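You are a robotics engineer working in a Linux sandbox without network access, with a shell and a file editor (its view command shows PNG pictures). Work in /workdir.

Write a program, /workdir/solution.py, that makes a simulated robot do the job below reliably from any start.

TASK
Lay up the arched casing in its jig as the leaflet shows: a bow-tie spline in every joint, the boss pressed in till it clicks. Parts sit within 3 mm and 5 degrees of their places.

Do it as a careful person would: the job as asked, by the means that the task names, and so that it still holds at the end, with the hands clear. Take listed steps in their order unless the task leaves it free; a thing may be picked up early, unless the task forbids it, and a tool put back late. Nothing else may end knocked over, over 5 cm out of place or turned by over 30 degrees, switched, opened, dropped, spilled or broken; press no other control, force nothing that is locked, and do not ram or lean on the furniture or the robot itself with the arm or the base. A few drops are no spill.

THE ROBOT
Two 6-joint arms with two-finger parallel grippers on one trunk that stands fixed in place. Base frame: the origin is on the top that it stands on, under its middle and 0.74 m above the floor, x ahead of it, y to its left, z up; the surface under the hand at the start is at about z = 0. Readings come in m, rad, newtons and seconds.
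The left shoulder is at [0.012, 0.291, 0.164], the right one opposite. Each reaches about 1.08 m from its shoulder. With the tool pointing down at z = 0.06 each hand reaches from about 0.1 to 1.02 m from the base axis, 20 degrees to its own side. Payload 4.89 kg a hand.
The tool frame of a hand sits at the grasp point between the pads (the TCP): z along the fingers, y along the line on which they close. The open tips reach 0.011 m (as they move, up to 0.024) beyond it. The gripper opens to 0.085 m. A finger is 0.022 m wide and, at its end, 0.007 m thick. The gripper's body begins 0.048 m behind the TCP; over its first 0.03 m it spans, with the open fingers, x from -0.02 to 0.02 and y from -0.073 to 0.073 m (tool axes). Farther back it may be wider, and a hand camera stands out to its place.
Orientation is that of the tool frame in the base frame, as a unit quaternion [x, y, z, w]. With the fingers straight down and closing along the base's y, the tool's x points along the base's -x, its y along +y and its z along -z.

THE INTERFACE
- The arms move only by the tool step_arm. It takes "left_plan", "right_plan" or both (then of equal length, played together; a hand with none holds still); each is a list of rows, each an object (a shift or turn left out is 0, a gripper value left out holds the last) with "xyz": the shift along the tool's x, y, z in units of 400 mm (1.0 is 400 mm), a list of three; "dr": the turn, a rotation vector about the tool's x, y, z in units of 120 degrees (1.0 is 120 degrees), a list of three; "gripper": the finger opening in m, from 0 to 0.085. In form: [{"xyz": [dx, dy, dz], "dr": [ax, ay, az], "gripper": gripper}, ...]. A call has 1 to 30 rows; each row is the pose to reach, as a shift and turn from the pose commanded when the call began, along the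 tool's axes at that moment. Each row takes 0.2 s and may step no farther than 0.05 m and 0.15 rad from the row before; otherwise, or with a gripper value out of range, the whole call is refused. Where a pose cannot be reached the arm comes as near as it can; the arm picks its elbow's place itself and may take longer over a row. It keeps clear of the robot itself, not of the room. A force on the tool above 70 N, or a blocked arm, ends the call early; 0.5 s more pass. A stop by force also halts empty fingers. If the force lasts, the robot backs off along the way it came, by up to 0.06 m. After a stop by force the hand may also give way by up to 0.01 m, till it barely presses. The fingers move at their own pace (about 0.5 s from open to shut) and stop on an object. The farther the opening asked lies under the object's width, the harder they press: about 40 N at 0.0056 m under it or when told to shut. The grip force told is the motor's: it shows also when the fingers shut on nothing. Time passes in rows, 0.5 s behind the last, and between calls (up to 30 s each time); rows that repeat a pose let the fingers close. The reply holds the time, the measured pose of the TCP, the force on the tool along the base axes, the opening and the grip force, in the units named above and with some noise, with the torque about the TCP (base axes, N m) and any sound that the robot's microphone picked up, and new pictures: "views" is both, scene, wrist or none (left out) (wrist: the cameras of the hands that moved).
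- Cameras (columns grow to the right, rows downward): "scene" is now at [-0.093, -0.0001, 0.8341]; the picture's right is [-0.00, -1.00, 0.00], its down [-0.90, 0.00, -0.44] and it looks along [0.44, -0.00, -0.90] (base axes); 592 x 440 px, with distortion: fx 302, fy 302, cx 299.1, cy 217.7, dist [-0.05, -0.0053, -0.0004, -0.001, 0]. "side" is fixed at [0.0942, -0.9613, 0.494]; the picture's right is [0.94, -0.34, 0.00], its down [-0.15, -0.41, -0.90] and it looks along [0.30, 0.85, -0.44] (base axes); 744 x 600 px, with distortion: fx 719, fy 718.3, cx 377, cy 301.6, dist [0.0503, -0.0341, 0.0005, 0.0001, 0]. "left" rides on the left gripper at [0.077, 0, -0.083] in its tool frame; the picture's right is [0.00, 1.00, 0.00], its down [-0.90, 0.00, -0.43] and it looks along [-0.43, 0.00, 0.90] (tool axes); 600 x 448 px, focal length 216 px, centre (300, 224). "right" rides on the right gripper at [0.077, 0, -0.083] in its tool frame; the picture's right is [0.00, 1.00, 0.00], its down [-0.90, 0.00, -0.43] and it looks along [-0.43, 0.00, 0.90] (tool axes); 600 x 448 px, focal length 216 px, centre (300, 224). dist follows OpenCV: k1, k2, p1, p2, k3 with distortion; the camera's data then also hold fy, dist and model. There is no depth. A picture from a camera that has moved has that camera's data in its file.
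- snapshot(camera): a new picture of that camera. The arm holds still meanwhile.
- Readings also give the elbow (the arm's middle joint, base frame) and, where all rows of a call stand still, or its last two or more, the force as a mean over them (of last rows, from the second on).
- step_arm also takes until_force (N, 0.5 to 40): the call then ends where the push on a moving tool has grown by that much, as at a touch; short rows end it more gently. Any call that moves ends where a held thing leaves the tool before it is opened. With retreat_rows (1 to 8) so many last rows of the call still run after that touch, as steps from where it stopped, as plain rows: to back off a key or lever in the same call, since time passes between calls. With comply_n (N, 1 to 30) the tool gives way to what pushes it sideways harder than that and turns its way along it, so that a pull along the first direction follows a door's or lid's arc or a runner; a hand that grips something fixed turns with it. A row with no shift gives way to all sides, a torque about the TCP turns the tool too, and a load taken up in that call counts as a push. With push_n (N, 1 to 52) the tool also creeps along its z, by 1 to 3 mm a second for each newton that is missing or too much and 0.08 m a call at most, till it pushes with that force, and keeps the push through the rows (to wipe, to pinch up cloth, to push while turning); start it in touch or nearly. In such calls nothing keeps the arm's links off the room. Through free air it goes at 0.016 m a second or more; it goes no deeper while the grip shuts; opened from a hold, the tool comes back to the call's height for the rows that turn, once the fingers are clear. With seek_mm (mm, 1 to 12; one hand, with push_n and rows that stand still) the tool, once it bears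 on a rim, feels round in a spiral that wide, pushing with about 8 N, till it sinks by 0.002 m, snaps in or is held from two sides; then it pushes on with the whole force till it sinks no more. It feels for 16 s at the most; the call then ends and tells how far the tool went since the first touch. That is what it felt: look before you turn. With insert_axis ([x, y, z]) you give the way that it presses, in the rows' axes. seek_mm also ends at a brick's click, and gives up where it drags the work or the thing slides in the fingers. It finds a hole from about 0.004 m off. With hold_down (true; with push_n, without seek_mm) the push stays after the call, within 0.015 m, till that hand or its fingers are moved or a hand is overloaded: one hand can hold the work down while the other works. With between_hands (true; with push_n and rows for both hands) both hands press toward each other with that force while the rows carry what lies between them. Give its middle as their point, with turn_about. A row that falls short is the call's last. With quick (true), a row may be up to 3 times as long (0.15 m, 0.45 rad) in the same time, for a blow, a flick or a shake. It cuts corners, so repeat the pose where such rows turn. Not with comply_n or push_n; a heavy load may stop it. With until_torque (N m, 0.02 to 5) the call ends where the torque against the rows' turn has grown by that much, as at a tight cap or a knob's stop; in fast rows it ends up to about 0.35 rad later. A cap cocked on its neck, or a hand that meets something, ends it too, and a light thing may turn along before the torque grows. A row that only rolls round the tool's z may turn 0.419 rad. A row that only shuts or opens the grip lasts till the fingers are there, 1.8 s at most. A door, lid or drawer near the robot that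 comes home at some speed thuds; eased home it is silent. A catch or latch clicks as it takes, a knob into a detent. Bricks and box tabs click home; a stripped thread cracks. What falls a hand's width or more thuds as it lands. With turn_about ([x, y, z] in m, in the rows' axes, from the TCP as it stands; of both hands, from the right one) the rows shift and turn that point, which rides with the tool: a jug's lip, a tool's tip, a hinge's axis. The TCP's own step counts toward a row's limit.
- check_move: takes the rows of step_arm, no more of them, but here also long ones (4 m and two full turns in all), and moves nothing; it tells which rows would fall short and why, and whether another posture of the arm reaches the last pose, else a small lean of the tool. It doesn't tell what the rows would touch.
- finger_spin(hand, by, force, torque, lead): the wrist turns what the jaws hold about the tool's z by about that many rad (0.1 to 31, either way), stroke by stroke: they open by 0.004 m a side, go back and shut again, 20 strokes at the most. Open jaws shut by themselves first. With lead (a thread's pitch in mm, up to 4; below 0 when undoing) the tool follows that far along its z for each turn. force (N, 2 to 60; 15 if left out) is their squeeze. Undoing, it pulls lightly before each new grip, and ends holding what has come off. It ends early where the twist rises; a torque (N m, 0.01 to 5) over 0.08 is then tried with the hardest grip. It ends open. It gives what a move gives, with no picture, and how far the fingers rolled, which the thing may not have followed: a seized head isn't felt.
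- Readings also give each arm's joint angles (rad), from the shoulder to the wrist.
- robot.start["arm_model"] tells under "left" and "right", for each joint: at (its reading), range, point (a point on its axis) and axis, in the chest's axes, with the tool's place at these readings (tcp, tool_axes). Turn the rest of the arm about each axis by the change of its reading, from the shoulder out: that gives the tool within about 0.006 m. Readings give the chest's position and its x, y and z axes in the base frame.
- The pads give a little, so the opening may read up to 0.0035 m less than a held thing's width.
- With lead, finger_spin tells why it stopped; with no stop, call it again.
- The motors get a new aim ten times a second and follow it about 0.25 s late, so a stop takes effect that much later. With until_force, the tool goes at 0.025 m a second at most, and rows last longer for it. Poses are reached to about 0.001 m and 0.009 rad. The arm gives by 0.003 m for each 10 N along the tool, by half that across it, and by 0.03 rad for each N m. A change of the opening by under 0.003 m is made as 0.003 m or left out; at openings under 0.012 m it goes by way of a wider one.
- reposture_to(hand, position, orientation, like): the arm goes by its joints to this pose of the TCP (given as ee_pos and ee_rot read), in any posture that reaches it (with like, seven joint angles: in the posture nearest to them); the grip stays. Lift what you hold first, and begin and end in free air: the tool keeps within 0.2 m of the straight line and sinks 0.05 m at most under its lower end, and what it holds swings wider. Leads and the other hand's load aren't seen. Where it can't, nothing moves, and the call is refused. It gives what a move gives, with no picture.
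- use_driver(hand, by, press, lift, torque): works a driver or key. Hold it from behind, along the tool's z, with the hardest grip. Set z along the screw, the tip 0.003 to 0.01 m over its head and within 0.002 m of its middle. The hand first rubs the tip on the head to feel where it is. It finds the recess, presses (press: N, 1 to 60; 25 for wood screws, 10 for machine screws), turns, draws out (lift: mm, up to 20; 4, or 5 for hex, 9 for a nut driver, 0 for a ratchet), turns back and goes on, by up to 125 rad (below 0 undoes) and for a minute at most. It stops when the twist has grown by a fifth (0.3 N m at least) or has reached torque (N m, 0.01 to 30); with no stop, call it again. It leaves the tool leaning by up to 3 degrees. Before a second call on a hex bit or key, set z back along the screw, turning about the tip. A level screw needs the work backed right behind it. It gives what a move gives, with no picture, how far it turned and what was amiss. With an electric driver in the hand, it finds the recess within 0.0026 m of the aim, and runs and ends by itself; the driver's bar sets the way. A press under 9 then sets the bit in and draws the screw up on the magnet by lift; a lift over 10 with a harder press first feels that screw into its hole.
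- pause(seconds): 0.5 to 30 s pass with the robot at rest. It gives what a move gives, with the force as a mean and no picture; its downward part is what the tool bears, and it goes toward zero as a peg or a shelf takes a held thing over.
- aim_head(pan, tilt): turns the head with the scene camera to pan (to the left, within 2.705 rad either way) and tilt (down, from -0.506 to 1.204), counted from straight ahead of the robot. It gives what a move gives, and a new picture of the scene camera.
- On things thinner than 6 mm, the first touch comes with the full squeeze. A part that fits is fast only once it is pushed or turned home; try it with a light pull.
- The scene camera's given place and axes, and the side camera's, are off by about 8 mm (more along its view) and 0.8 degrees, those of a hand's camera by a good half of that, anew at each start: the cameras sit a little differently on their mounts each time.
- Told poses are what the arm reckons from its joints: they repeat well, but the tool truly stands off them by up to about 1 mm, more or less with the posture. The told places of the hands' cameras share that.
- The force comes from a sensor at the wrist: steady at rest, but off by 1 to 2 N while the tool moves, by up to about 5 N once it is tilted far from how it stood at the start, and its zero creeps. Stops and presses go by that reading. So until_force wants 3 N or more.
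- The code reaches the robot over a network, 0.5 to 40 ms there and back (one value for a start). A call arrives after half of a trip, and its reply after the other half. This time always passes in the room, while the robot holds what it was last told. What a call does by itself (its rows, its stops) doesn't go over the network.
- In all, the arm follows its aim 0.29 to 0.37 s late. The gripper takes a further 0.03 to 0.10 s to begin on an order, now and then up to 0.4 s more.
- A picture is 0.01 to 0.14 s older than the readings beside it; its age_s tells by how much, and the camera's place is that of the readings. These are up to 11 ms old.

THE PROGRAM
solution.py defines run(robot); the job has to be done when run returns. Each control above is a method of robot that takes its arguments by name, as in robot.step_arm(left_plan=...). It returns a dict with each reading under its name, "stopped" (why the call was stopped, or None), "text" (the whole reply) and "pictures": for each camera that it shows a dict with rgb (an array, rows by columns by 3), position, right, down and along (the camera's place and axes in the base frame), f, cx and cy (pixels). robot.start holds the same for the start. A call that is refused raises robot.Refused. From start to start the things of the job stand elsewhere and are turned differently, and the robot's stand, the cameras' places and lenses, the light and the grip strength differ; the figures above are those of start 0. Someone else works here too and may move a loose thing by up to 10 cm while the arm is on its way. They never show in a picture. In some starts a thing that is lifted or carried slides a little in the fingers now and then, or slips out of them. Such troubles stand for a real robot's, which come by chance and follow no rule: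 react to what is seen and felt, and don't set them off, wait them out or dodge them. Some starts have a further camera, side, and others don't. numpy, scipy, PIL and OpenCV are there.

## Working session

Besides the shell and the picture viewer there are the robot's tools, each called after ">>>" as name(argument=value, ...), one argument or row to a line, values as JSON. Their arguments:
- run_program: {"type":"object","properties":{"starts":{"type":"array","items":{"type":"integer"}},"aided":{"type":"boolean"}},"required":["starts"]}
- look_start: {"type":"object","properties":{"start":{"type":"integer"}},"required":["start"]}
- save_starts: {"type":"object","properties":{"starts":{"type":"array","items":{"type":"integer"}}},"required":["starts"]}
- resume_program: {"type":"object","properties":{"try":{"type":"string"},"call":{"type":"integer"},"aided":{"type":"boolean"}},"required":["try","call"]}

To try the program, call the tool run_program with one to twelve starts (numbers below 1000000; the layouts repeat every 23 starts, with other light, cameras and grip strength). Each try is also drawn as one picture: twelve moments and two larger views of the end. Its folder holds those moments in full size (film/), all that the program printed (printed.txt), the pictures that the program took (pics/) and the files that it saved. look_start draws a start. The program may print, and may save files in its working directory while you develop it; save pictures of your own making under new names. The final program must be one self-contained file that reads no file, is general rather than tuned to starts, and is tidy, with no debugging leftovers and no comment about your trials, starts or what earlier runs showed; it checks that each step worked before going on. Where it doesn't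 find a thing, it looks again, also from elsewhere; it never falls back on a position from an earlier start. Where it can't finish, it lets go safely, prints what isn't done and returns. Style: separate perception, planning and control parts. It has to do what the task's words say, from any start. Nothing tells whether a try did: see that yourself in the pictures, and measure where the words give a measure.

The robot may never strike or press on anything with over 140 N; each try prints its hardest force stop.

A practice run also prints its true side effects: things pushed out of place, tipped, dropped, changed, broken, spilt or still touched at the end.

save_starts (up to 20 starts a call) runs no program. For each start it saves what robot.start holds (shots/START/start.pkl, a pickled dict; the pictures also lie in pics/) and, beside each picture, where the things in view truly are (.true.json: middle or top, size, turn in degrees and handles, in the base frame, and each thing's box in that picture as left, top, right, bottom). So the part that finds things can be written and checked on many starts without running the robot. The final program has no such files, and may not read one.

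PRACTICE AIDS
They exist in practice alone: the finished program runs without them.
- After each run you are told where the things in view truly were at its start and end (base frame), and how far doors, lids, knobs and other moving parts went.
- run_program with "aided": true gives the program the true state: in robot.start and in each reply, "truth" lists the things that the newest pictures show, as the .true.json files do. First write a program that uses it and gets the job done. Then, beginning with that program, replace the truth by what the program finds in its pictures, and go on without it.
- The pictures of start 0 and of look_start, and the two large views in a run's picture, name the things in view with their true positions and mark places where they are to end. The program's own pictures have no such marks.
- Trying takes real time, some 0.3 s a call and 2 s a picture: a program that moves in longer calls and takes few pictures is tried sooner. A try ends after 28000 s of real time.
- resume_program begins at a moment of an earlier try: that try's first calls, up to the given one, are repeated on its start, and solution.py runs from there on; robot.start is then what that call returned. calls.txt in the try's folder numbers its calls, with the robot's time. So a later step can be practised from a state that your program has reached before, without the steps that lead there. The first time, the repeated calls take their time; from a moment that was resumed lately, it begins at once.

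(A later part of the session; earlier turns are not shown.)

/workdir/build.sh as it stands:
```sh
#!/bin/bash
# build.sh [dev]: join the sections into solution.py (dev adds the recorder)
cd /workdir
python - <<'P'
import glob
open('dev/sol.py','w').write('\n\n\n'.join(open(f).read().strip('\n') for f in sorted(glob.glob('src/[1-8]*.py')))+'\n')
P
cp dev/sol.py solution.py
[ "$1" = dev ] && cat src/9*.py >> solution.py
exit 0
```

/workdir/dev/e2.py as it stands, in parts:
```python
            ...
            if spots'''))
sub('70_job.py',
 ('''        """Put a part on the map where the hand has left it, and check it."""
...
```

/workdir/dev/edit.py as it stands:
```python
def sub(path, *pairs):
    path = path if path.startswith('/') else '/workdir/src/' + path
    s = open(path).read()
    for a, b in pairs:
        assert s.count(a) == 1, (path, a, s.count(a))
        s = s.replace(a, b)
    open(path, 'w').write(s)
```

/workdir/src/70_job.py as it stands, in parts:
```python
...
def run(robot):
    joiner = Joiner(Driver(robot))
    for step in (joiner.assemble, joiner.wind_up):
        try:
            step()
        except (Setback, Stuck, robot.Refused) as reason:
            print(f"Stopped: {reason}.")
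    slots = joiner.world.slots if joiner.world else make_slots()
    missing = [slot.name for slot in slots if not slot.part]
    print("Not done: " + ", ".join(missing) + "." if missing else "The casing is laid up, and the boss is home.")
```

```bash
cd /workdir/dev && python - <<'E'
from edit import sub
sub('70_job.py',
('''        except (Setback, Stuck, robot.Refused) as reason:
''','''        except Exception as reason:  # whatever ends the job early, the hands still have to let go and withdraw
'''))
E
cd .. && ./build.sh && cat dev/t_plan.py && awk 'length>120' solution.py && python -m pyflakes solution.py; cat src/90_dev.py; cat src/20_robot.py
```

```text
from t_parts import *
import sys
def world_of(s):
    jig,L,l=J[s]; jy=(jig-(l-L))[1,3]; jx=(jig-(l-L))[0,3]
    tb=np.float32([[-.095,jy-.6],[.77,jy-.6],[.77,jy+.6],[-.095,jy+.6]])
    W=World(tb,Thing(JIG,flat(0.256 if jx>.24 else jx,jy,0,-90*DEG)),Thing(LEAFLET,L))
    for t in truth.things(s):
        sh=NAME.get(t['name'][:3])
        if sh: W.loose.append(Thing(sh,flat(*t['centre'][:2],0,t['yaw']*DEG)@flat(0,-sh.centre[1])))
    W.bare=np.min([footprint_distance(t,W.spots) for t in W.things()],0)>0.005
    return W
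def lean(T): return int(np.degrees(np.arccos(min(1,-T[2,2]))).round())
class D:
    def tool(s,h): return Arm(h,cur[h]).tools[0]
if __name__=='__main__':
  for s in map(int,sys.argv[1:]):
    W=world_of(s); t0=time.time(); out=[]; cur={h:PARKED for h in HANDS}; job=Joiner(D()); job.world=W
    def no(p): raise Setback('x')
    job.look_at=no
    def paths(p,c):
        sp=Space(W,c.hand); a=p.pose@c.hold; b=c.goal@c.hold; A,B=(posture_for(c.hand,moved(T,STANDOFF*way_out(T))) for T in (a,b))
        p1=sp.path(cur[c.hand],A,c.opening); p2=c.kind=='drag' or Space(W,c.hand,away=p).path(A,B,c.width,apply(inv(c.hold),p.shape.corners))
        for h in HANDS: cur[h]=PARKED
        cur[c.hand]=B; job.hand=c.hand
        return ('' if p1 else '!P1')+('' if p2 else '!P2')+(f'^{max(lean(t) for t in p2)}' if p2 and p2 is not True and max(lean(t) for t in p2)>60 else '')
    for slot in W.slots:
        for k in range(4):
            try: p,c=job.choose(slot)
            except Setback:
                p=[p for p in W.loose if p.shape is slot.shape][0]; out.append(f"<<NO {slot.name} {p.middle[:2].round(2)}>>"); break
            t=paths(p,c)
            if c.kind=='seat':
                if c.cost>2.5 or t: out.append(f"{slot.shape.name[:3]}{c.hand[0]}{lean(c.goal@c.hold)}:{c.cost:.0f}"+t)
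                break
            out.append(f"[{c.kind} {slot.shape.name[:3]} {p.middle[:2].round(2)}>{c.goal[:2,3].round(2)} {c.hand[0]}{lean(c.goal@c.hold)}:{c.cost:.0f}{t}]"); p.pose=c.goal
        else: out.append(f'<<LOOP {slot.name}>>')
        W.loose.remove(p); p.pose=W.place_of(slot); slot.part=p
    print(s,round(time.time()-t0),' '.join(out),flush=True)


# ---------------------------------------------------------------- development recorder (not in the final file)
import pickle, sys, time, traceback
np.set_printoptions(precision=1, suppress=True, linewidth=200)
_LOG, _CALLS, _LINES = [], [0], []


def _say(*a):
    line = ' '.join(str(x) for x in (f'#{_CALLS[0]}',) + a)
    _LINES.append(line)
    if _ECHO[0]: print(line, flush=True)
_ECHO = [False]
_SABOTAGE = 0


def _pose(T):
    return f"({T[0,3]*1000:.1f},{T[1,3]*1000:.1f},{T[2,3]*1000:.1f} yaw{np.degrees(np.arctan2(T[1,0],T[0,0])):.1f} tilt{np.degrees(np.arccos(np.clip(T[2,2],-1,1))):.1f})"


def _d(a, b):
    return f"{(inv(a) @ b)[:3,3]*1000}mm {np.degrees(turn_between(a, b))}deg"


class _Rec:
    def __init__(s, r):
        s.r, s.start, s.Refused, s.last = r, r.start, r.Refused, r.start
        s.rng = np.random.default_rng(int(r.start['pictures']['scene']['rgb'].sum()))
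        _LOG.append(('start', {}, s._strip(r.start)))

    @staticmethod
    def _strip(rep):
        out = dict(rep)
        out['pictures'] = {c: dict(p, rgb=cv2.imencode('.png', np.ascontiguousarray(p['rgb']))[1]) for c, p in (rep.get('pictures') or {}).items()}
        return out

    def __getattr__(s, name):
        def call(**kw):
            _CALLS[0] += 1
            if name == 'step_arm' and _SABOTAGE and not _ECHO[0] and len(kw) == 1:
                (key, rows), = kw.items(); h = key[:-5]; last = s.last
                g = last[h + '_finger_gap']; p = _SABOTAGE * (0.25 if g > 0.04 else 2 if 0.023 < g < 0.03 else 1)
                if last[h + '_gripper_force'] > 10 and g > 0.008 and len(rows) > 4 and last[h + '_ee_pos'][2] > 0.07 and s.rng.random() < p and _TROUBLE.count('SAB') < 7:
                    n = int(s.rng.integers(len(rows) // 3, len(rows))); _say('SABOTAGE'); _TROUBLE.append('SAB')
                    rows = rows + rows[-1:] * max(0, n + 6 - len(rows))
                    kw = {key: [dict(r, gripper=0.085 if k < n + 2 else 0.0) if k >= n else r for k, r in enumerate(rows)]}
            rep = getattr(s.r, name)(**kw)
            if name == 'step_arm': s.last = rep
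            if not _ECHO[0]: _LOG.append((name, kw, s._strip(rep)))
            extra = [l for l in rep['text'].split('\n') if l and not l.startswith(('left_', 'right_', 'chest', 'head', 'clock', 'right joints', 'left joints', 'stops so far'))]
            if name == 'step_arm' and (extra or rep['stopped']) or name == 'check_move' and 'short' in rep['text']:
                h = 'left' if 'left_plan' in kw else 'right'
                _say('   ', name, {k: v for k, v in kw.items() if 'plan' not in k and k != 'insert_axis'}, [e.replace('the force on the tool changed by as much as was asked', 'TOUCH').split('; the commanded')[0] for e in extra], rep.get(h + '_ee_pos'), rep.get(h + '_ft_force'), rep.get(h + '_finger_gap'))
            return rep
        return call


def _spy(owner, name, show, before=None):
    f = owner[name] if isinstance(owner, dict) else getattr(owner, name)
    def g(*a, **k):
        if before and before(*a, **k): _say(before(*a, **k))
        r = f(*a, **k)
        t = show and show(r, *a, **k)
        if t: _say(t)
        return r
    if isinstance(owner, dict): owner[name] = g
    else: setattr(owner, name, g)


_G = globals()
_spy(_G, 'calibrate', lambda r, v, m, j, s, reaches: reaches[0] < 6 and f"calibrate n{len(v)} {_d(np.eye(4), r[0])} jig {_pose(r[1])} support {r[2]:.2f}")
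_spy(_G, 'measure_hold', lambda r, v, t, s, h, w: f"  hold {'NONE' if r is None else _d(h, r)}")
_spy(World, 'goal_for', lambda r, w, v, s, c: f"  goal {'NONE' if r is None else _d(w.jig.pose @ s.pose, r)}")
_spy(World, 'inspect', lambda r, w, v, s, g: f"  inspect {s.name} {'NONE' if r[0] is None else _d(w.jig.pose @ s.pose, r[0].pose)} {r[1]}")
_spy(Scout, 'look', lambda r, j: f"  look {j.hand} {len(j.world.loose)} known, lacking {[s.name for s in j.world.lacking()]} strays {len(j.world.strays)}")
_spy(Joiner, 'choose', lambda r, j, s: f"{r[1].kind.upper()} {r[0].shape.name} {_pose(r[0].pose)} {r[1].hand} w{r[1].width} cost {r[1].cost:.1f} lean {np.degrees(np.arccos(min(1, -(r[0].pose @ r[1].hold)[2, 2]))):.0f} -> {_pose(r[1].goal)}")
_spy(Joiner, 'insert', lambda r, j, s, g, h: f"  insert {r} {_d(g, j.driver.tool(j.hand) @ inv(h))}")
_spy(Joiner, 'fill', None, lambda j, s: f"== {s.name} t={j.driver.reading['clock']}")
_spy(Joiner, 'set_down', None, lambda j, g: f"  set down at {_pose(g)}")
_spy(Scout, 'travel', lambda r, *a, **k: not r and '  TRAVEL FAILED')
_spy(Scout, 'find_missing', None, lambda j, p: j.world.lacking() and f"FIND MISSING {[s.name for s in j.world.lacking()]} {p}")
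_spy(World, 'find_on_jig', lambda r, w, v, s, c: f"  on jig {s.name}: {s not in w.lacking() and _pose(w.loose[-1].pose)}")
_TROUBLE = []
def _setback(s, text): _say('SETBACK', text); _TROUBLE.append(f'#{_CALLS[0]} {text}'); Exception.__init__(s, text)
Setback.__init__ = _setback
_ARRANGE = []


def _arrange(j):
    """Put parts into odd rests, to practise the way back."""
    identify = World._identify
    def keep(w, view, signed, blob, shapes, expected=None):
        if not expected or expected.upright: return identify(w, view, signed, blob, shapes, expected)
        return Thing(expected.shape, fit_thing([view], expected, w.things(), level_spread(0.004, 0.12), 0.005)[0], 0.1)
    World._identify = keep
    for name, chain in _ARRANGE:
        if name == 'stop': raise Stuck('arranged')
        shape = next(s for s in PART_SHAPES if s.name == name); at = None
        for index in chain:
            rest = shape.rests[index]; options = []
            parts = [p for p in j.world.loose if p.shape is shape and (p.upright if at is None else norm((p.middle - at)[:2]) < 0.04)]
            for part in parts:
                spots = spread_out(*free_spots(j.world, part), 0.05, 14)
                goals = [(flat(*spot, turn) @ rest, cost) for spot, cost in spots for turn in np.arange(12) * np.pi / 6]
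                for hand in HANDS:
                    m = Moves(j.world, hand, part)
                    options += [(c.cost + (hand != j.hand), part, c) for c in (m._ending_at(m._picks('shift', rest, 0.003, 62 * DEG)[:8], goals)[:1] if goals else [])]
            if not options: _say('ARRANGE no way', name, index); break
            _, part, carry = min(options, key=lambda o: o[0]); _say('ARRANGE', name, index, _pose(part.pose), carry.hand, carry.width, '->', _pose(carry.goal))
            try:
                j.take(part, carry); j.set_down(carry.goal); at = Thing(shape, carry.goal).middle
                for _ in range(4 if index and _ARRANGE[-1][0] == 'stop' else 1): j.look_at(at)
                _say('ARRANGED', [_pose(p.pose) for p in j.world.loose if norm((p.middle - at)[:2]) < 0.04])
            except Setback:
                if j.load: j.put_aside()
                break
    World._identify = identify
_spy(Scout, 'survey', lambda r, j: _arrange(j))
_run = run


def run(robot):
    t0 = time.time()
    try:
        _run(_Rec(robot))
    except Exception:
        _say(traceback.format_exc()); print(traceback.format_exc()[-1200:])
    finally:
        if not _ECHO[0]:
            pickle.dump(_LOG, open('calls.pkl', 'wb'))
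            open('log.txt', 'w').write('\n'.join(_LINES) + '\n')
            print(_CALLS[0], 'calls', round(time.time() - t0), 's real', round(time.process_time()), 's cpu', '; '.join(t.replace('a part slipped out of the fingers', 'slip') for t in _TROUBLE)[:400])
# An arm's posture is given by six numbers that stay well-behaved when they are interpolated: the shoulder's
# pan, the TCP's reach along the arm's plane, the TCP's height, the wrist's pitch, its yaw, and the tool's roll.
# The left arm is the mirror image of the right one.
ARM_BASE = np.array([0.06, -0.42, 0.164])
UPPER_ARM, FOREARM, WRIST_OFFSET, WRIST_LINK, TOOL_LENGTH = 0.425, 0.392, 0.134, 0.1, 0.242
JOINT_LOW = np.array([-2.93, -1.6, 0.3, -1.1, 0.3, -3.0])
JOINT_HIGH = np.array([2.93, 1.9, 2.84, 4.7, 2.84, 3.0])
SIDE = {"right": np.array([1.0, 1.0, 1.0]), "left": np.array([1.0, -1.0, 1.0])}
CAMERA_IN_TOOL = np.array([[0, -0.9026, -0.4305, 0.077], [1, 0, 0, 0], [0, -0.4305, 0.9026, -0.083], [0, 0, 0, 1]])
WIDEST, PAD_HALF_WIDTH = 0.085, 0.011
MAST_FOOT = [block(arc(0.05, 0, 2 * np.pi, 12), 0, 0.045), box((-0.09, -0.027, 0), (0.065, 0.027, 0.1))]
MAST = np.vstack([box((-0.13, -0.027, 0.08), (-0.02, 0.027, 0.1)), box((-0.2, -0.027, 0.7), (-0.12, 0.027, 0.75))])


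def arm_foot(hand):
    return ARM_BASE * SIDE[hand] * [1, 1, 0]


def _sided(hand, pose):
    """Poses mirrored between the right arm's side and this hand's."""
    flip = np.r_[SIDE[hand], 1]
    return pose * flip * flip[:, None]


def posture_for(hand, tools):
    """The postures that put the tool at these poses (not numbers where there is none)."""
    tools = _sided(hand, tools)
    x, z, tcp = tools[..., :3, 0], tools[..., :3, 2], tools[..., :3, 3] - ARM_BASE
    wrist = tcp - TOOL_LENGTH * z
    with np.errstate(invalid="ignore"):
        pan = np.arctan2(wrist[..., 1], wrist[..., 0]) - np.arcsin(WRIST_OFFSET / norm(wrist[..., :2], axis=-1))
    out = np.stack([np.cos(pan), np.sin(pan), 0 * pan], -1)
    pitch = np.arctan2(-(z * out).sum(-1), -z[..., 2])
    back = np.sin(pitch)[..., None] * UP - np.cos(pitch)[..., None] * out
    yaw = np.arccos(np.clip((z * np.cross(UP, out)).sum(-1), -1, 1))
    roll = np.arctan2((x * np.cross(z, back)).sum(-1), (x * back).sum(-1))
    return np.stack([pan, (tcp * out).sum(-1), tools[..., 2, 3], pitch, yaw, roll], -1)


class Arm:
    """One arm in a batch of postures: its tool poses, its joint angles, and its links as capsules.

    The links are: base, shoulder, upper arm, forearm, three wrists, gripper, camera, knuckles, two fingers.
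    """
    RADII = np.array([0.06, 0.04, 0.05, 0.038, 0.04, 0.04, 0.04, 0.04, 0.0, 0.033, 0.014, 0.014])

    def __init__(self, hand, postures, gap=WIDEST):
        self.hand, self.gap = hand, gap
        pan, reach, height, pitch, yaw, roll = np.atleast_2d(postures).T[..., None]
        out = np.hstack([np.cos(pan), np.sin(pan), 0 * pan])
        side = np.cross(UP, out)
        forward = np.cos(pitch) * out - np.sin(pitch) * UP
        z = np.cos(yaw) * side - np.sin(yaw) * (np.sin(pitch) * out + np.cos(pitch) * UP)
        x = -np.cos(roll) * forward - np.sin(roll) * np.cross(z, forward)
        y = np.cross(z, x)
        tcp = ARM_BASE * [1, 1, 0] + reach * out + (WRIST_OFFSET + TOOL_LENGTH * np.cos(yaw)) * side + height * UP
        wrist3 = tcp - TOOL_LENGTH * z
        wrist2 = wrist3 - WRIST_LINK * forward
        ahead, above = ((wrist2 - ARM_BASE) * out).sum(1, keepdims=True), wrist2[:, 2:] - ARM_BASE[2]
        with np.errstate(invalid="ignore"):
            bend = np.arccos((ahead ** 2 + above ** 2 - UPPER_ARM ** 2 - FOREARM ** 2) / (2 * UPPER_ARM * FOREARM))
        lean = np.arctan2(ahead, above) - np.arctan2(FOREARM * np.sin(bend), UPPER_ARM + FOREARM * np.cos(bend))
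        self.joints = np.hstack([pan, lean, bend, lean + bend - pitch, yaw, roll])
        self.reachable = ((self.joints > JOINT_LOW) & (self.joints < JOINT_HIGH)).all(1)
        tools = np.tile(np.eye(4), (len(tcp), 1, 1))
        tools[:, :3] = np.stack([x, y, z, tcp], -1)
        self.tools = _sided(hand, tools)

        shoulder, upper = ARM_BASE + 0.138 * side, np.sin(lean) * out + np.cos(lean) * UP
        elbow, wrist1 = shoulder + UPPER_ARM * upper - 0.131 * side, wrist2 - 0.127 * side
        base, spread = ARM_BASE + 0 * tcp, (np.reshape(gap, (-1, 1)) / 2 + 0.008) * y
        camera, knuckles = tcp + 0.098 * x - 0.102 * z, tcp - 0.053 * z
        links = [(base - 0.1 * UP, base + 0.02 * UP), (shoulder - 0.1 * side, shoulder + 0.02 * side),
                 (shoulder, shoulder + 0.4 * upper), (elbow, wrist1), (wrist1 - 0.02 * side, wrist1 + 0.12 * side),
                 (wrist2 - 0.01 * forward, wrist2 + 0.11 * forward), (wrist3 - 0.02 * z, wrist3 + 0.06 * z),
                 (tcp - 0.15 * z, tcp - 0.095 * z), (camera - 0.01 * y, camera + 0.01 * y),
                 (knuckles - spread, knuckles + spread),
                 (tcp + spread - 0.03 * z, tcp + spread), (tcp - spread - 0.03 * z, tcp - spread)]
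        self.links = np.nan_to_num(np.moveaxis(np.array(links), 2, 0) * SIDE[hand])


def tip_reach(gap):
    """How far the fingertips stand out beyond the TCP at an opening."""
    return np.interp(gap, [0, 0.02, 0.036, 0.05, 0.06, 0.075, 0.085],
                     [0.024, 0.0242, 0.0229, 0.0211, 0.019, 0.0148, 0.0108])


def gripper_blocks(gap):
    """The gripper as eight-cornered blocks in the tool's frame: the two tapering fingers first, the camera last."""
    inside, tip = gap / 2, tip_reach(gap)
    finger = box((-PAD_HALF_WIDTH, inside, tip), (PAD_HALF_WIDTH, inside + 0.007, tip - 0.044))
    finger[1::2] = box((-0.0145, inside, tip), (0.0145, inside + 0.031, tip - 0.044))[1::2]
    knuckle = box((-0.0195, inside + 0.002, -0.09), (0.0195, inside + 0.032, tip - 0.044))
    return [corners * [1, side, 1] for corners in (finger, knuckle) for side in (1, -1)] + [
        box((-0.022, -0.045, -0.09), (0.022, 0.045, -0.046)), box((-0.038, -0.038, -0.16), (0.038, 0.038, -0.06)),
        box((0.04, -0.026, -0.125), (0.11, 0.026, -0.074))]


def robot_blocks(arm, camera):
    """Convex pieces that cover an arm as the named camera sees it."""
    blocks = [apply(arm.tools[0], corners) for corners in gripper_blocks(arm.gap)[:-1 if camera == arm.hand else None]]
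    ball = unit(np.vstack([box((-1, -1, -1), (1, 1, 1)), np.eye(3), -np.eye(3)]))
    elbow = np.array([arm.links[0, 2, 1], arm.links[0, 3, 0]])
    for ends, radius in zip([elbow, *arm.links[0]], (0.105, 0.08, 0.085, 0.07, 0.06, 0.06, 0.06, 0.055)):
        blocks.append(np.vstack([end + radius * ball for end in ends]))
    return blocks + [block(arm_foot(arm.hand)[:2] + arc(0.082, 0, 2 * np.pi, 12), 0, 0.1)]
python3.13: No module named pyflakes
```

```bash
cd /workdir && cp -r src dev/src_v14 && cd dev && (timeout 550 python t_plan.py 0 1 2 3 4 5 6 7 8 9 10 11 > /tmp/p1.txt 2>&1 &) ; timeout 550 python t_plan.py 12 13 14 15 16 17 18 19 20 21 22 > /tmp/p2.txt 2>&1; sleep 20; cat /tmp/p1.txt /tmp/p2.txt; cd .. && ./build.sh dev
```

```text
0 12 impr30:3 [shift spl [ 0.21 -0.44]>[ 0.33 -0.32] l10:4]
1 11 [shift spl [ 0.21 -0.46]>[ 0.37 -0.52] r30:5]
2 11 [drag seg [0.19 0.45]>[0.32 0.49] l23:7]
3 12 keyl10:5 segl30:4
4 10 [shift spl [ 0.14 -0.53]>[ 0.29 -0.65] r30:5]
5 12 impr30:3 [drag seg [0.19 0.38]>[0.32 0.36] l23:7] [shift spl [ 0.22 -0.56]>[ 0.35 -0.54] r10:2]
6 12 [drag seg [0.21 0.38]>[0.33 0.4 ] r0:4] [shift spl [0.1  0.01]>[ 0.32 -0.22] l20:5]
7 12 [shift spl [ 0.03 -0.28]>[ 0.32 -0.22] l10:3]
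8 11 segr30:4 splr0:4 [shift spl [ 0.2  -0.42]>[ 0.36 -0.29] r38:6]
9 11 [drag seg [0.19 0.37]>[0.31 0.41] l23:7]
10 12 segr20:3 [shift spl [ 0.2  -0.43]>[ 0.34 -0.25] l20:4]
11 11 segr30:4 [shift spl [ 0.2 -0.5]>[ 0.36 -0.54] r20:5] bosr30:3
12 10 
13 9 impr20:6 spll10:6
14 14 [drag spl [ 0.26 -0.15]>[ 0.32 -0.22] l0:3]
15 12 splr10:7 [shift spl [ 0.23 -0.5 ]>[ 0.38 -0.42] r20:5]
16 10 segl20:3
17 11 segr10:2!P1 [drag seg [0.11 0.29]>[0.1  0.21] r0:7] spll10:5
18 11 splr10:7 bosr20:3
19 10 impr20:5 [drag spl [ 0.17 -0.15]>[ 0.12 -0.16] r0:4] bosr30:3
20 13 
21 13 segr10:9!P1 [shift spl [ 0.18 -0.47]>[ 0.38 -0.39] r30:5] [shift spl [ 0.14 -0.56]>[ 0.35 -0.56] r38:6]
22 11 impl30:5 segr30:6 segl20:5
```

>>> run_program(
  starts=[69,71,73,74,75,78,82,83,86,88,89,90],
)

```text
start 69: the program ran to its end; ended at 580 s after 328 calls; force stops 0; side effects: none; picture: runs/019_start69/film.png
truly, at the start (base frame, m): tapered keystone middle [0.394, -0.335, 0.015], turned -139.0 degrees; reeded impost block middle [0.351, -0.441, 0.011], turned 156.0 degrees; reeded impost block middle [0.162, -0.324, 0.011], turned 111.0 degrees; curved casing segment middle [0.345, 0.271, 0.011], turned 92.0 degrees; curved casing segment middle [0.471, 0.465, 0.011], turned -11.0 degrees; curved casing segment middle [0.471, 0.294, 0.011], turned 173.0 degrees; curved casing segment middle [0.192, 0.336, 0.011], turned -93.0 degrees; bow-tie spline middle [0.143, -0.251, 0.012], turned 169.0 degrees; bow-tie spline middle [0.272, -0.307, 0.012], turned -74.0 degrees; bow-tie spline middle [0.476, -0.314, 0.012], turned -161.0 degrees; bow-tie spline middle [0.212, -0.44, 0.012], turned -169.0 degrees; bow-tie spline middle [0.45, -0.45, 0.012], turned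 144.0 degrees; bow-tie spline middle [0.522, -0.493, 0.012], turned 175.0 degrees; round walnut boss middle [0.404, -0.53, 0.01], turned 137.0 degrees; glued panel middle [0.4, -0.88, 0.07], turned 0.0 degrees; leaflet middle [0.632, -0.045, 0.133], turned -89.0 degrees
truly, at the end (base frame, m): tapered keystone middle [0.422, -0.03, 0.033], turned -90.0 degrees; reeded impost block middle [0.232, -0.184, 0.029], turned -90.0 degrees; reeded impost block middle [0.232, 0.124, 0.029], turned -90.0 degrees; curved casing segment middle [0.308, -0.171, 0.029], turned -160.0 degrees; curved casing segment middle [0.308, 0.111, 0.029], turned -20.0 degrees; curved casing segment middle [0.387, -0.104, 0.029], turned -119.0 degrees; curved casing segment middle [0.387, 0.043, 0.029], turned -61.0 degrees; bow-tie spline middle [0.256, 0.124, 0.042], turned 90.0 degrees; bow-tie spline middle [0.356, 0.087, 0.042], turned -130.0 degrees; bow-tie spline middle [0.257, -0.184, 0.042], turned 90.0 degrees; bow-tie spline middle [0.408, -0.006, 0.042], turned 9.0 degrees; bow-tie spline middle [0.357, -0.147, 0.042], turned -50.0 degrees; bow-tie spline middle [0.409, -0.055, 0.042], turned -9.0 degrees; round walnut boss middle [0.445, -0.03, 0.05], turned 46.0 degrees
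The casing is laid up, and the boss is home.
328 calls 567 s real 32 s cpu

start 71: the program ran to its end; ended at 594 s after 345 calls; force stops 0; side effects: none; picture: runs/019_start71/film.png
truly, at the start (base frame, m): tapered keystone middle [0.37, -0.366, 0.015], turned 174.0 degrees; reeded impost block middle [0.235, -0.228, 0.011], turned -164.0 degrees; reeded impost block middle [0.502, -0.221, 0.011], turned 51.0 degrees; curved casing segment middle [0.095, 0.203, 0.011], turned 56.0 degrees; curved casing segment middle [0.192, 0.45, 0.011], turned -86.0 degrees; curved casing segment middle [0.385, 0.375, 0.011], turned -3.0 degrees; curved casing segment middle [0.416, 0.568, 0.011], turned 72.0 degrees; bow-tie spline middle [0.223, -0.47, 0.012], turned -54.0 degrees; bow-tie spline middle [0.391, -0.196, 0.012], turned 79.0 degrees; bow-tie spline middle [0.151, -0.284, 0.012], turned -23.0 degrees; bow-tie spline middle [0.394, -0.286, 0.012], turned -38.0 degrees; bow-tie spline middle [0.114, -0.104, 0.012], turned -1.0 degrees; bow-tie spline middle [0.587, -0.28, 0.012], turned 99.0 degrees; round walnut boss middle [0.163, -0.02, 0.01], turned 32.0 degrees; leaflet middle [0.61, 0.091, 0.133], turned -89.0 degrees
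truly, at the end (base frame, m): tapered keystone middle [0.422, 0.07, 0.033], turned -90.0 degrees; reeded impost block middle [0.231, 0.224, 0.029], turned -90.0 degrees; reeded impost block middle [0.232, -0.084, 0.029], turned -90.0 degrees; curved casing segment middle [0.307, 0.211, 0.029], turned -20.0 degrees; curved casing segment middle [0.387, 0.143, 0.029], turned -61.0 degrees; curved casing segment middle [0.308, -0.071, 0.029], turned -160.0 degrees; curved casing segment middle [0.387, -0.004, 0.029], turned -119.0 degrees; bow-tie spline middle [0.408, 0.094, 0.042], turned 9.0 degrees; bow-tie spline middle [0.257, -0.084, 0.042], turned -90.0 degrees; bow-tie spline middle [0.356, 0.187, 0.042], turned -130.0 degrees; bow-tie spline middle [0.409, 0.046, 0.042], turned 171.0 degrees; bow-tie spline middle [0.357, -0.047, 0.042], turned -50.0 degrees; bow-tie spline middle [0.256, 0.224, 0.042], turned 89.0 degrees; round walnut boss middle [0.445, 0.07, 0.05], turned 19.0 degrees
The casing is laid up, and the boss is home.
345 calls 594 s real 32 s cpu

start 73: the program ran to its end; ended at 617 s after 341 calls; force stops 0; side effects: none; picture: runs/019_start73/film.png
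truly, at the start (base frame, m): tapered keystone middle [0.391, -0.399, 0.015], turned 71.0 degrees; reeded impost block middle [0.523, -0.464, 0.011], turned -107.0 degrees; reeded impost block middle [0.487, -0.573, 0.011], turned 97.0 degrees; curved casing segment middle [0.361, 0.146, 0.011], turned 0.0 degrees; curved casing segment middle [0.202, 0.214, 0.011], turned -38.0 degrees; curved casing segment middle [0.585, 0.146, 0.011], turned -6.0 degrees; curved casing segment middle [0.441, 0.321, 0.011], turned 33.0 degrees; bow-tie spline middle [0.284, -0.406, 0.012], turned 40.0 degrees; bow-tie spline middle [0.264, -0.543, 0.012], turned -49.0 degrees; bow-tie spline middle [0.424, -0.521, 0.012], turned -34.0 degrees; bow-tie spline middle [0.135, -0.528, 0.012], turned -26.0 degrees; bow-tie spline middle [0.065, -0.257, 0.012], turned -147.0 degrees; bow-tie spline middle [0.286, -0.608, 0.012], turned 22.0 degrees; round walnut boss middle [0.155, -0.271, 0.01], turned 108.0 degrees; leaflet middle [0.608, -0.171, 0.133], turned -92.0 degrees; glued panel middle [0.4, -0.98, 0.07], turned 0.0 degrees
truly, at the end (base frame, m): tapered keystone middle [0.422, -0.131, 0.033], turned -90.0 degrees; reeded impost block middle [0.232, -0.284, 0.029], turned -90.0 degrees; reeded impost block middle [0.231, 0.024, 0.029], turned -90.0 degrees; curved casing segment middle [0.308, -0.271, 0.029], turned -160.0 degrees; curved casing segment middle [0.387, -0.204, 0.029], turned -119.0 degrees; curved casing segment middle [0.387, -0.056, 0.029], turned -61.0 degrees; curved casing segment middle [0.307, 0.011, 0.029], turned -20.0 degrees; bow-tie spline middle [0.256, -0.284, 0.042], turned 90.0 degrees; bow-tie spline middle [0.255, 0.024, 0.042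], turned -90.0 degrees; bow-tie spline middle [0.408, -0.154, 0.042], turned 171.0 degrees; bow-tie spline middle [0.408, -0.106, 0.042], turned 10.0 degrees; bow-tie spline middle [0.356, -0.012, 0.042], turned -131.0 degrees; bow-tie spline middle [0.356, -0.247, 0.042], turned -49.0 degrees; round walnut boss middle [0.445, -0.131, 0.05], turned 57.0 degrees
The casing is laid up, and the boss is home.
341 calls 621 s real 29 s cpu

start 74: the program ran to its end; ended at 567 s after 338 calls; force stops 0; side effects: none; picture: runs/019_start74/film.png
truly, at the start (base frame, m): tapered keystone middle [0.474, -0.372, 0.015], turned 31.0 degrees; reeded impost block middle [0.12, -0.287, 0.011], turned -153.0 degrees; reeded impost block middle [0.211, -0.477, 0.011], turned -1.0 degrees; curved casing segment middle [0.333, 0.236, 0.011], turned -56.0 degrees; curved casing segment middle [0.19, 0.384, 0.011], turned -87.0 degrees; curved casing segment middle [0.561, 0.283, 0.011], turned 22.0 degrees; curved casing segment middle [0.393, 0.46, 0.011], turned -172.0 degrees; bow-tie spline middle [0.316, -0.27, 0.012], turned -50.0 degrees; bow-tie spline middle [0.216, -0.563, 0.012], turned 159.0 degrees; bow-tie spline middle [0.254, -0.282, 0.012], turned -17.0 degrees; bow-tie spline middle [0.357, -0.373, 0.012], turned 170.0 degrees; bow-tie spline middle [0.101, -0.13, 0.012], turned -144.0 degrees; bow-tie spline middle [0.486, -0.276, 0.012], turned 79.0 degrees; round walnut boss middle [0.442, -0.579, 0.01], turned -66.0 degrees; leaflet middle [0.62, -0.027, 0.133], turned -89.0 degrees
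truly, at the end (base frame, m): tapered keystone middle [0.422, -0.031, 0.033], turned -90.0 degrees; reeded impost block middle [0.232, -0.184, 0.029], turned -90.0 degrees; reeded impost block middle [0.232, 0.124, 0.029], turned -90.0 degrees; curved casing segment middle [0.308, -0.171, 0.029], turned -160.0 degrees; curved casing segment middle [0.387, 0.044, 0.029], turned -61.0 degrees; curved casing segment middle [0.308, 0.111, 0.029], turned -20.0 degrees; curved casing segment middle [0.387, -0.104, 0.029], turned -119.0 degrees; bow-tie spline middle [0.256, 0.124, 0.042], turned -90.0 degrees; bow-tie spline middle [0.408, -0.006, 0.042], turned 9.0 degrees; bow-tie spline middle [0.356, 0.088, 0.042], turned -130.0 degrees; bow-tie spline middle [0.408, -0.055, 0.042], turned -9.0 degrees; bow-tie spline middle [0.356, -0.147, 0.042], turned 130.0 degrees; bow-tie spline middle [0.257, -0.184, 0.042], turned -90.0 degrees; round walnut boss middle [0.445, -0.031, 0.05], turned 179.0 degrees
The casing is laid up, and the boss is home.
338 calls 571 s real 33 s cpu #155 the hand cannot get there; #158 the hand cannot get there

start 75: the program ran to its end; ended at 599 s after 349 calls; force stops 0; side effects: none; picture: runs/019_start75/film.png
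truly, at the start (base frame, m): tapered keystone middle [0.411, -0.235, 0.015], turned -65.0 degrees; reeded impost block middle [0.409, -0.339, 0.011], turned -80.0 degrees; reeded impost block middle [0.604, -0.296, 0.011], turned 97.0 degrees; curved casing segment middle [0.102, 0.247, 0.011], turned -5.0 degrees; curved casing segment middle [0.211, 0.376, 0.011], turned 63.0 degrees; curved casing segment middle [0.473, 0.348, 0.011], turned 1.0 degrees; curved casing segment middle [0.349, 0.447, 0.011], turned 164.0 degrees; bow-tie spline middle [0.105, 0.009, 0.012], turned 162.0 degrees; bow-tie spline middle [0.184, -0.318, 0.012], turned -95.0 degrees; bow-tie spline middle [0.157, -0.152, 0.012], turned 144.0 degrees; bow-tie spline middle [0.374, -0.474, 0.012], turned -168.0 degrees; bow-tie spline middle [0.27, -0.159, 0.012], turned -1.0 degrees; bow-tie spline middle [0.325, -0.429, 0.012], turned 12.0 degrees; round walnut boss middle [0.537, -0.29, 0.01], turned 153.0 degrees; leaflet middle [0.621, 0.015, 0.133], turned -93.0 degrees
truly, at the end (base frame, m): tapered keystone middle [0.422, 0.071, 0.033], turned -90.0 degrees; reeded impost block middle [0.231, 0.224, 0.029], turned -90.0 degrees; reeded impost block middle [0.232, -0.084, 0.029], turned -90.0 degrees; curved casing segment middle [0.387, -0.004, 0.029], turned -119.0 degrees; curved casing segment middle [0.387, 0.144, 0.029], turned -60.0 degrees; curved casing segment middle [0.308, -0.071, 0.029], turned -160.0 degrees; curved casing segment middle [0.307, 0.212, 0.029], turned -20.0 degrees; bow-tie spline middle [0.408, 0.095, 0.042], turned 10.0 degrees; bow-tie spline middle [0.356, 0.188, 0.042], turned -130.0 degrees; bow-tie spline middle [0.255, 0.224, 0.042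], turned 90.0 degrees; bow-tie spline middle [0.356, -0.048, 0.042], turned 130.0 degrees; bow-tie spline middle [0.408, 0.046, 0.042], turned -9.0 degrees; bow-tie spline middle [0.256, -0.084, 0.042], turned -90.0 degrees; round walnut boss middle [0.445, 0.071, 0.05], turned 62.0 degrees
The casing is laid up, and the boss is home.
349 calls 598 s real 36 s cpu #190 there is no room for the fingers

start 78: the program ran to its end; ended at 578 s after 330 calls; force stops 0; side effects: none; picture: runs/019_start78/film.png
truly, at the start (base frame, m): tapered keystone middle [0.479, -0.235, 0.015], turned 75.0 degrees; reeded impost block middle [0.003, -0.26, 0.011], turned 164.0 degrees; reeded impost block middle [0.465, -0.372, 0.011], turned 69.0 degrees; curved casing segment middle [0.192, 0.373, 0.011], turned 70.0 degrees; curved casing segment middle [0.259, 0.5, 0.011], turned 173.0 degrees; curved casing segment middle [0.374, 0.333, 0.011], turned -1.0 degrees; curved casing segment middle [0.423, 0.526, 0.011], turned -99.0 degrees; bow-tie spline middle [0.151, 0.033, 0.012], turned 160.0 degrees; bow-tie spline middle [0.182, -0.208, 0.012], turned 148.0 degrees; bow-tie spline middle [0.09, -0.062, 0.012], turned -169.0 degrees; bow-tie spline middle [0.245, -0.292, 0.012], turned -118.0 degrees; bow-tie spline middle [0.103, -0.266, 0.012], turned 128.0 degrees; bow-tie spline middle [0.273, -0.22, 0.012], turned 51.0 degrees; round walnut boss middle [0.344, -0.261, 0.01], turned 95.0 degrees; leaflet middle [0.607, 0.058, 0.133], turned -89.0 degrees
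truly, at the end (base frame, m): tapered keystone middle [0.422, 0.069, 0.033], turned -90.0 degrees; reeded impost block middle [0.232, 0.224, 0.029], turned -90.0 degrees; reeded impost block middle [0.232, -0.084, 0.029], turned -90.0 degrees; curved casing segment middle [0.387, 0.143, 0.029], turned -61.0 degrees; curved casing segment middle [0.308, 0.211, 0.029], turned -20.0 degrees; curved casing segment middle [0.307, -0.071, 0.029], turned -160.0 degrees; curved casing segment middle [0.386, -0.004, 0.029], turned -120.0 degrees; bow-tie spline middle [0.256, -0.084, 0.042], turned -90.0 degrees; bow-tie spline middle [0.408, 0.045, 0.042], turned -10.0 degrees; bow-tie spline middle [0.409, 0.093, 0.042], turned 9.0 degrees; bow-tie spline middle [0.257, 0.224, 0.042], turned -90.0 degrees; bow-tie spline middle [0.356, 0.187, 0.042], turned 49.0 degrees; bow-tie spline middle [0.355, -0.048, 0.042], turned -50.0 degrees; round walnut boss middle [0.445, 0.069, 0.05], turned -18.0 degrees
The casing is laid up, and the boss is home.
330 calls 590 s real 32 s cpu

start 82: the program ran to its end; ended at 575 s after 336 calls; force stops 0; side effects: none; picture: runs/019_start82/film.png
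truly, at the start (base frame, m): tapered keystone middle [0.348, -0.363, 0.015], turned 145.0 degrees; reeded impost block middle [0.235, -0.442, 0.011], turned 2.0 degrees; reeded impost block middle [0.617, -0.39, 0.011], turned -16.0 degrees; curved casing segment middle [0.276, 0.254, 0.011], turned 32.0 degrees; curved casing segment middle [0.205, 0.371, 0.011], turned -171.0 degrees; curved casing segment middle [0.443, 0.204, 0.011], turned -10.0 degrees; curved casing segment middle [0.452, 0.328, 0.011], turned -9.0 degrees; bow-tie spline middle [0.114, -0.165, 0.012], turned -100.0 degrees; bow-tie spline middle [0.26, -0.506, 0.012], turned -12.0 degrees; bow-tie spline middle [0.177, -0.354, 0.012], turned 76.0 degrees; bow-tie spline middle [0.434, -0.414, 0.012], turned -165.0 degrees; bow-tie spline middle [0.35, -0.576, 0.012], turned 126.0 degrees; bow-tie spline middle [0.233, -0.358, 0.012], turned 85.0 degrees; round walnut boss middle [0.137, -0.564, 0.01], turned 175.0 degrees; leaflet middle [0.622, -0.066, 0.133], turned -90.0 degrees; glued panel middle [0.4, -0.93, 0.07], turned 0.0 degrees
truly, at the end (base frame, m): tapered keystone middle [0.422, -0.079, 0.033], turned -90.0 degrees; reeded impost block middle [0.232, 0.074, 0.029], turned -90.0 degrees; reeded impost block middle [0.232, -0.234, 0.029], turned -90.0 degrees; curved casing segment middle [0.309, -0.221, 0.029], turned -159.0 degrees; curved casing segment middle [0.387, -0.006, 0.029], turned -60.0 degrees; curved casing segment middle [0.387, -0.153, 0.029], turned -119.0 degrees; curved casing segment middle [0.308, 0.061, 0.029], turned -20.0 degrees; bow-tie spline middle [0.257, -0.234, 0.042], turned 90.0 degrees; bow-tie spline middle [0.256, 0.074, 0.042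], turned -90.0 degrees; bow-tie spline middle [0.408, -0.055, 0.042], turned -171.0 degrees; bow-tie spline middle [0.357, -0.197, 0.042], turned 131.0 degrees; bow-tie spline middle [0.408, -0.104, 0.042], turned -9.0 degrees; bow-tie spline middle [0.356, 0.038, 0.042], turned -130.0 degrees; round walnut boss middle [0.445, -0.079, 0.05], turned 103.0 degrees
The casing is laid up, and the boss is home.
336 calls 568 s real 30 s cpu #80 there is no room for the fingers; #87 the fingers met something

start 83: the program ran to its end; ended at 600 s after 349 calls; force stops 0; side effects: none; picture: runs/019_start83/film.png
truly, at the start (base frame, m): tapered keystone middle [0.103, -0.068, 0.015], turned 68.0 degrees; reeded impost block middle [0.206, -0.351, 0.011], turned 79.0 degrees; reeded impost block middle [0.612, -0.386, 0.011], turned 45.0 degrees; curved casing segment middle [0.518, 0.475, 0.011], turned 149.0 degrees; curved casing segment middle [0.217, 0.42, 0.011], turned -180.0 degrees; curved casing segment middle [0.422, 0.358, 0.011], turned -8.0 degrees; curved casing segment middle [0.243, 0.58, 0.011], turned 18.0 degrees; bow-tie spline middle [0.105, -0.195, 0.012], turned 93.0 degrees; bow-tie spline middle [0.255, -0.15, 0.012], turned -90.0 degrees; bow-tie spline middle [0.458, -0.204, 0.012], turned 143.0 degrees; bow-tie spline middle [0.519, -0.158, 0.012], turned 23.0 degrees; bow-tie spline middle [0.284, -0.321, 0.012], turned 102.0 degrees; bow-tie spline middle [0.417, -0.28, 0.012], turned 54.0 degrees; round walnut boss middle [0.372, -0.399, 0.01], turned 136.0 degrees; leaflet middle [0.619, 0.104, 0.133], turned -93.0 degrees
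truly, at the end (base frame, m): tapered keystone middle [0.422, 0.07, 0.033], turned -90.0 degrees; reeded impost block middle [0.232, 0.224, 0.029], turned -90.0 degrees; reeded impost block middle [0.231, -0.084, 0.029], turned -90.0 degrees; curved casing segment middle [0.386, -0.004, 0.029], turned -120.0 degrees; curved casing segment middle [0.387, 0.143, 0.029], turned -61.0 degrees; curved casing segment middle [0.307, -0.071, 0.029], turned -160.0 degrees; curved casing segment middle [0.308, 0.211, 0.029], turned -20.0 degrees; bow-tie spline middle [0.355, -0.047, 0.042], turned -49.0 degrees; bow-tie spline middle [0.408, 0.094, 0.042], turned 10.0 degrees; bow-tie spline middle [0.408, 0.045, 0.042], turned -9.0 degrees; bow-tie spline middle [0.256, -0.084, 0.042], turned -90.0 degrees; bow-tie spline middle [0.357, 0.187, 0.042], turned 50.0 degrees; bow-tie spline middle [0.256, 0.224, 0.042], turned 90.0 degrees; round walnut boss middle [0.445, 0.07, 0.05], turned 45.0 degrees
The casing is laid up, and the boss is home.
349 calls 622 s real 36 s cpu #42 a part is not where it was; #209 slip

start 86: the program ran to its end; ended at 562 s after 323 calls; force stops 0; side effects: none; picture: runs/019_start86/film.png
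truly, at the start (base frame, m): tapered keystone middle [0.351, -0.272, 0.015], turned 112.0 degrees; reeded impost block middle [0.351, -0.419, 0.011], turned 55.0 degrees; reeded impost block middle [0.553, -0.307, 0.011], turned -143.0 degrees; curved casing segment middle [0.113, 0.286, 0.011], turned -141.0 degrees; curved casing segment middle [0.216, 0.467, 0.011], turned 144.0 degrees; curved casing segment middle [0.322, 0.316, 0.011], turned 177.0 degrees; curved casing segment middle [0.398, 0.461, 0.011], turned 143.0 degrees; bow-tie spline middle [0.354, -0.353, 0.012], turned 81.0 degrees; bow-tie spline middle [0.475, -0.487, 0.012], turned 120.0 degrees; bow-tie spline middle [0.106, -0.253, 0.012], turned -180.0 degrees; bow-tie spline middle [0.206, -0.414, 0.012], turned 160.0 degrees; bow-tie spline middle [0.12, -0.146, 0.012], turned -124.0 degrees; bow-tie spline middle [0.447, -0.351, 0.012], turned 32.0 degrees; round walnut boss middle [0.057, -0.28, 0.01], turned -159.0 degrees; glued panel middle [0.4, -0.83, 0.07], turned 0.0 degrees; leaflet middle [0.625, 0.005, 0.133], turned -87.0 degrees
truly, at the end (base frame, m): tapered keystone middle [0.422, 0.019, 0.033], turned -90.0 degrees; reeded impost block middle [0.232, 0.174, 0.029], turned -90.0 degrees; reeded impost block middle [0.231, -0.134, 0.029], turned -90.0 degrees; curved casing segment middle [0.387, 0.093, 0.029], turned -61.0 degrees; curved casing segment middle [0.308, 0.161, 0.029], turned -20.0 degrees; curved casing segment middle [0.307, -0.121, 0.029], turned -160.0 degrees; curved casing segment middle [0.387, -0.054, 0.029], turned -119.0 degrees; bow-tie spline middle [0.355, -0.098, 0.042], turned -50.0 degrees; bow-tie spline middle [0.256, 0.174, 0.042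], turned 89.0 degrees; bow-tie spline middle [0.356, 0.137, 0.042], turned -130.0 degrees; bow-tie spline middle [0.408, 0.043, 0.042], turned -170.0 degrees; bow-tie spline middle [0.256, -0.135, 0.042], turned 90.0 degrees; bow-tie spline middle [0.408, -0.005, 0.042], turned -9.0 degrees; round walnut boss middle [0.445, 0.019, 0.05], turned 109.0 degrees
The casing is laid up, and the boss is home.
323 calls 569 s real 28 s cpu

start 88: the program ran to its end; ended at 558 s after 333 calls; force stops 0; side effects: none; picture: runs/019_start88/film.png
truly, at the start (base frame, m): tapered keystone middle [0.358, -0.349, 0.015], turned -20.0 degrees; reeded impost block middle [0.163, -0.549, 0.011], turned 113.0 degrees; reeded impost block middle [0.555, -0.425, 0.011], turned 1.0 degrees; curved casing segment middle [0.149, 0.064, 0.011], turned 102.0 degrees; curved casing segment middle [0.286, 0.355, 0.011], turned 68.0 degrees; curved casing segment middle [0.556, 0.308, 0.011], turned -122.0 degrees; curved casing segment middle [0.419, 0.438, 0.011], turned -80.0 degrees; bow-tie spline middle [0.204, -0.431, 0.012], turned 13.0 degrees; bow-tie spline middle [0.197, -0.281, 0.012], turned 13.0 degrees; bow-tie spline middle [0.464, -0.426, 0.012], turned 148.0 degrees; bow-tie spline middle [0.338, -0.544, 0.012], turned -79.0 degrees; bow-tie spline middle [0.172, -0.152, 0.012], turned -152.0 degrees; bow-tie spline middle [0.309, -0.454, 0.012], turned -2.0 degrees; round walnut boss middle [-0.003, -0.316, 0.01], turned -175.0 degrees; leaflet middle [0.61, -0.067, 0.133], turned -90.0 degrees; glued panel middle [0.4, -0.88, 0.07], turned 0.0 degrees
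truly, at the end (base frame, m): tapered keystone middle [0.422, -0.03, 0.033], turned -90.0 degrees; reeded impost block middle [0.232, 0.124, 0.029], turned -90.0 degrees; reeded impost block middle [0.231, -0.184, 0.029], turned -90.0 degrees; curved casing segment middle [0.387, 0.043, 0.029], turned -61.0 degrees; curved casing segment middle [0.308, -0.171, 0.029], turned -160.0 degrees; curved casing segment middle [0.308, 0.111, 0.029], turned -20.0 degrees; curved casing segment middle [0.387, -0.104, 0.029], turned -119.0 degrees; bow-tie spline middle [0.356, -0.147, 0.042], turned 130.0 degrees; bow-tie spline middle [0.255, -0.184, 0.042], turned -89.0 degrees; bow-tie spline middle [0.408, -0.054, 0.042], turned -10.0 degrees; bow-tie spline middle [0.257, 0.124, 0.042], turned -90.0 degrees; bow-tie spline middle [0.408, -0.006, 0.042], turned -171.0 degrees; bow-tie spline middle [0.356, 0.087, 0.042], turned 50.0 degrees; round walnut boss middle [0.445, -0.03, 0.05], turned 127.0 degrees
The casing is laid up, and the boss is home.
333 calls 584 s real 31 s cpu #174 there is no room for the fingers

start 89: the program ran to its end; ended at 540 s after 329 calls; force stops 0; side effects: none; picture: runs/019_start89/film.png
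truly, at the start (base frame, m): tapered keystone middle [0.575, -0.235, 0.015], turned -45.0 degrees; reeded impost block middle [0.45, -0.254, 0.011], turned 83.0 degrees; reeded impost block middle [0.413, -0.432, 0.011], turned 86.0 degrees; curved casing segment middle [0.084, 0.228, 0.011], turned -146.0 degrees; curved casing segment middle [0.271, 0.439, 0.011], turned 155.0 degrees; curved casing segment middle [0.426, 0.369, 0.011], turned 131.0 degrees; curved casing segment middle [0.595, 0.418, 0.011], turned -139.0 degrees; bow-tie spline middle [0.383, -0.186, 0.012], turned 137.0 degrees; bow-tie spline middle [0.57, -0.357, 0.012], turned -53.0 degrees; bow-tie spline middle [0.305, -0.288, 0.012], turned -64.0 degrees; bow-tie spline middle [0.447, -0.181, 0.012], turned -100.0 degrees; bow-tie spline middle [0.103, -0.102, 0.012], turned -111.0 degrees; bow-tie spline middle [0.318, -0.368, 0.012], turned 136.0 degrees; round walnut boss middle [0.244, -0.322, 0.01], turned -154.0 degrees; leaflet middle [0.63, 0.077, 0.133], turned -89.0 degrees
truly, at the end (base frame, m): tapered keystone middle [0.422, 0.07, 0.033], turned -90.0 degrees; reeded impost block middle [0.232, -0.084, 0.029], turned -90.0 degrees; reeded impost block middle [0.232, 0.224, 0.029], turned -90.0 degrees; curved casing segment middle [0.308, -0.071, 0.029], turned -160.0 degrees; curved casing segment middle [0.308, 0.211, 0.029], turned -20.0 degrees; curved casing segment middle [0.387, -0.004, 0.029], turned -119.0 degrees; curved casing segment middle [0.387, 0.144, 0.029], turned -61.0 degrees; bow-tie spline middle [0.408, 0.045, 0.042], turned -10.0 degrees; bow-tie spline middle [0.408, 0.094, 0.042], turned -171.0 degrees; bow-tie spline middle [0.256, 0.224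, 0.042], turned -90.0 degrees; bow-tie spline middle [0.256, -0.084, 0.042], turned 90.0 degrees; bow-tie spline middle [0.356, -0.048, 0.042], turned 130.0 degrees; bow-tie spline middle [0.356, 0.187, 0.042], turned 50.0 degrees; round walnut boss middle [0.445, 0.07, 0.05], turned 123.0 degrees
The casing is laid up, and the boss is home.
329 calls 571 s real 34 s cpu #138 the fingers did not shut on the part

start 90: the program ran to its end; ended at 690 s after 391 calls; force stops 0; side effects: none; picture: runs/019_start90/film.png
truly, at the start (base frame, m): tapered keystone middle [0.604, -0.362, 0.015], turned 165.0 degrees; reeded impost block middle [0.453, -0.508, 0.011], turned -173.0 degrees; reeded impost block middle [0.449, -0.402, 0.011], turned -120.0 degrees; curved casing segment middle [0.122, 0.147, 0.011], turned -97.0 degrees; curved casing segment middle [0.2, 0.358, 0.011], turned -130.0 degrees; curved casing segment middle [0.514, 0.266, 0.011], turned -166.0 degrees; curved casing segment middle [0.424, 0.428, 0.011], turned 82.0 degrees; bow-tie spline middle [0.29, -0.34, 0.012], turned -24.0 degrees; bow-tie spline middle [0.183, -0.467, 0.012], turned 120.0 degrees; bow-tie spline middle [0.366, -0.333, 0.012], turned 57.0 degrees; bow-tie spline middle [0.392, -0.572, 0.012], turned -76.0 degrees; bow-tie spline middle [0.137, -0.563, 0.012], turned 6.0 degrees; bow-tie spline middle [0.431, -0.325, 0.012], turned 115.0 degrees; round walnut boss middle [0.378, -0.473, 0.01], turned 174.0 degrees; glued panel middle [0.4, -0.88, 0.07], turned 0.0 degrees; leaflet middle [0.605, -0.054, 0.133], turned -93.0 degrees
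truly, at the end (base frame, m): tapered keystone middle [0.422, -0.03, 0.033], turned -90.0 degrees; reeded impost block middle [0.231, 0.124, 0.029], turned -90.0 degrees; reeded impost block middle [0.231, -0.184, 0.029], turned -90.0 degrees; curved casing segment middle [0.307, -0.171, 0.029], turned -160.0 degrees; curved casing segment middle [0.387, 0.044, 0.029], turned -60.0 degrees; curved casing segment middle [0.387, -0.104, 0.029], turned -120.0 degrees; curved casing segment middle [0.307, 0.111, 0.029], turned -20.0 degrees; bow-tie spline middle [0.255, 0.124, 0.042], turned -90.0 degrees; bow-tie spline middle [0.355, 0.087, 0.042], turned 49.0 degrees; bow-tie spline middle [0.355, -0.147, 0.042], turned -50.0 degrees; bow-tie spline middle [0.408, -0.054, 0.042], turned 171.0 degrees; bow-tie spline middle [0.408, -0.006, 0.042], turned 10.0 degrees; bow-tie spline middle [0.255, -0.184, 0.042], turned -90.0 degrees; round walnut boss middle [0.445, -0.03, 0.05], turned 63.0 degrees
The casing is laid up, and the boss is home.
391 calls 710 s real 41 s cpu #82 slip; #273 there is no room for the fingers
```

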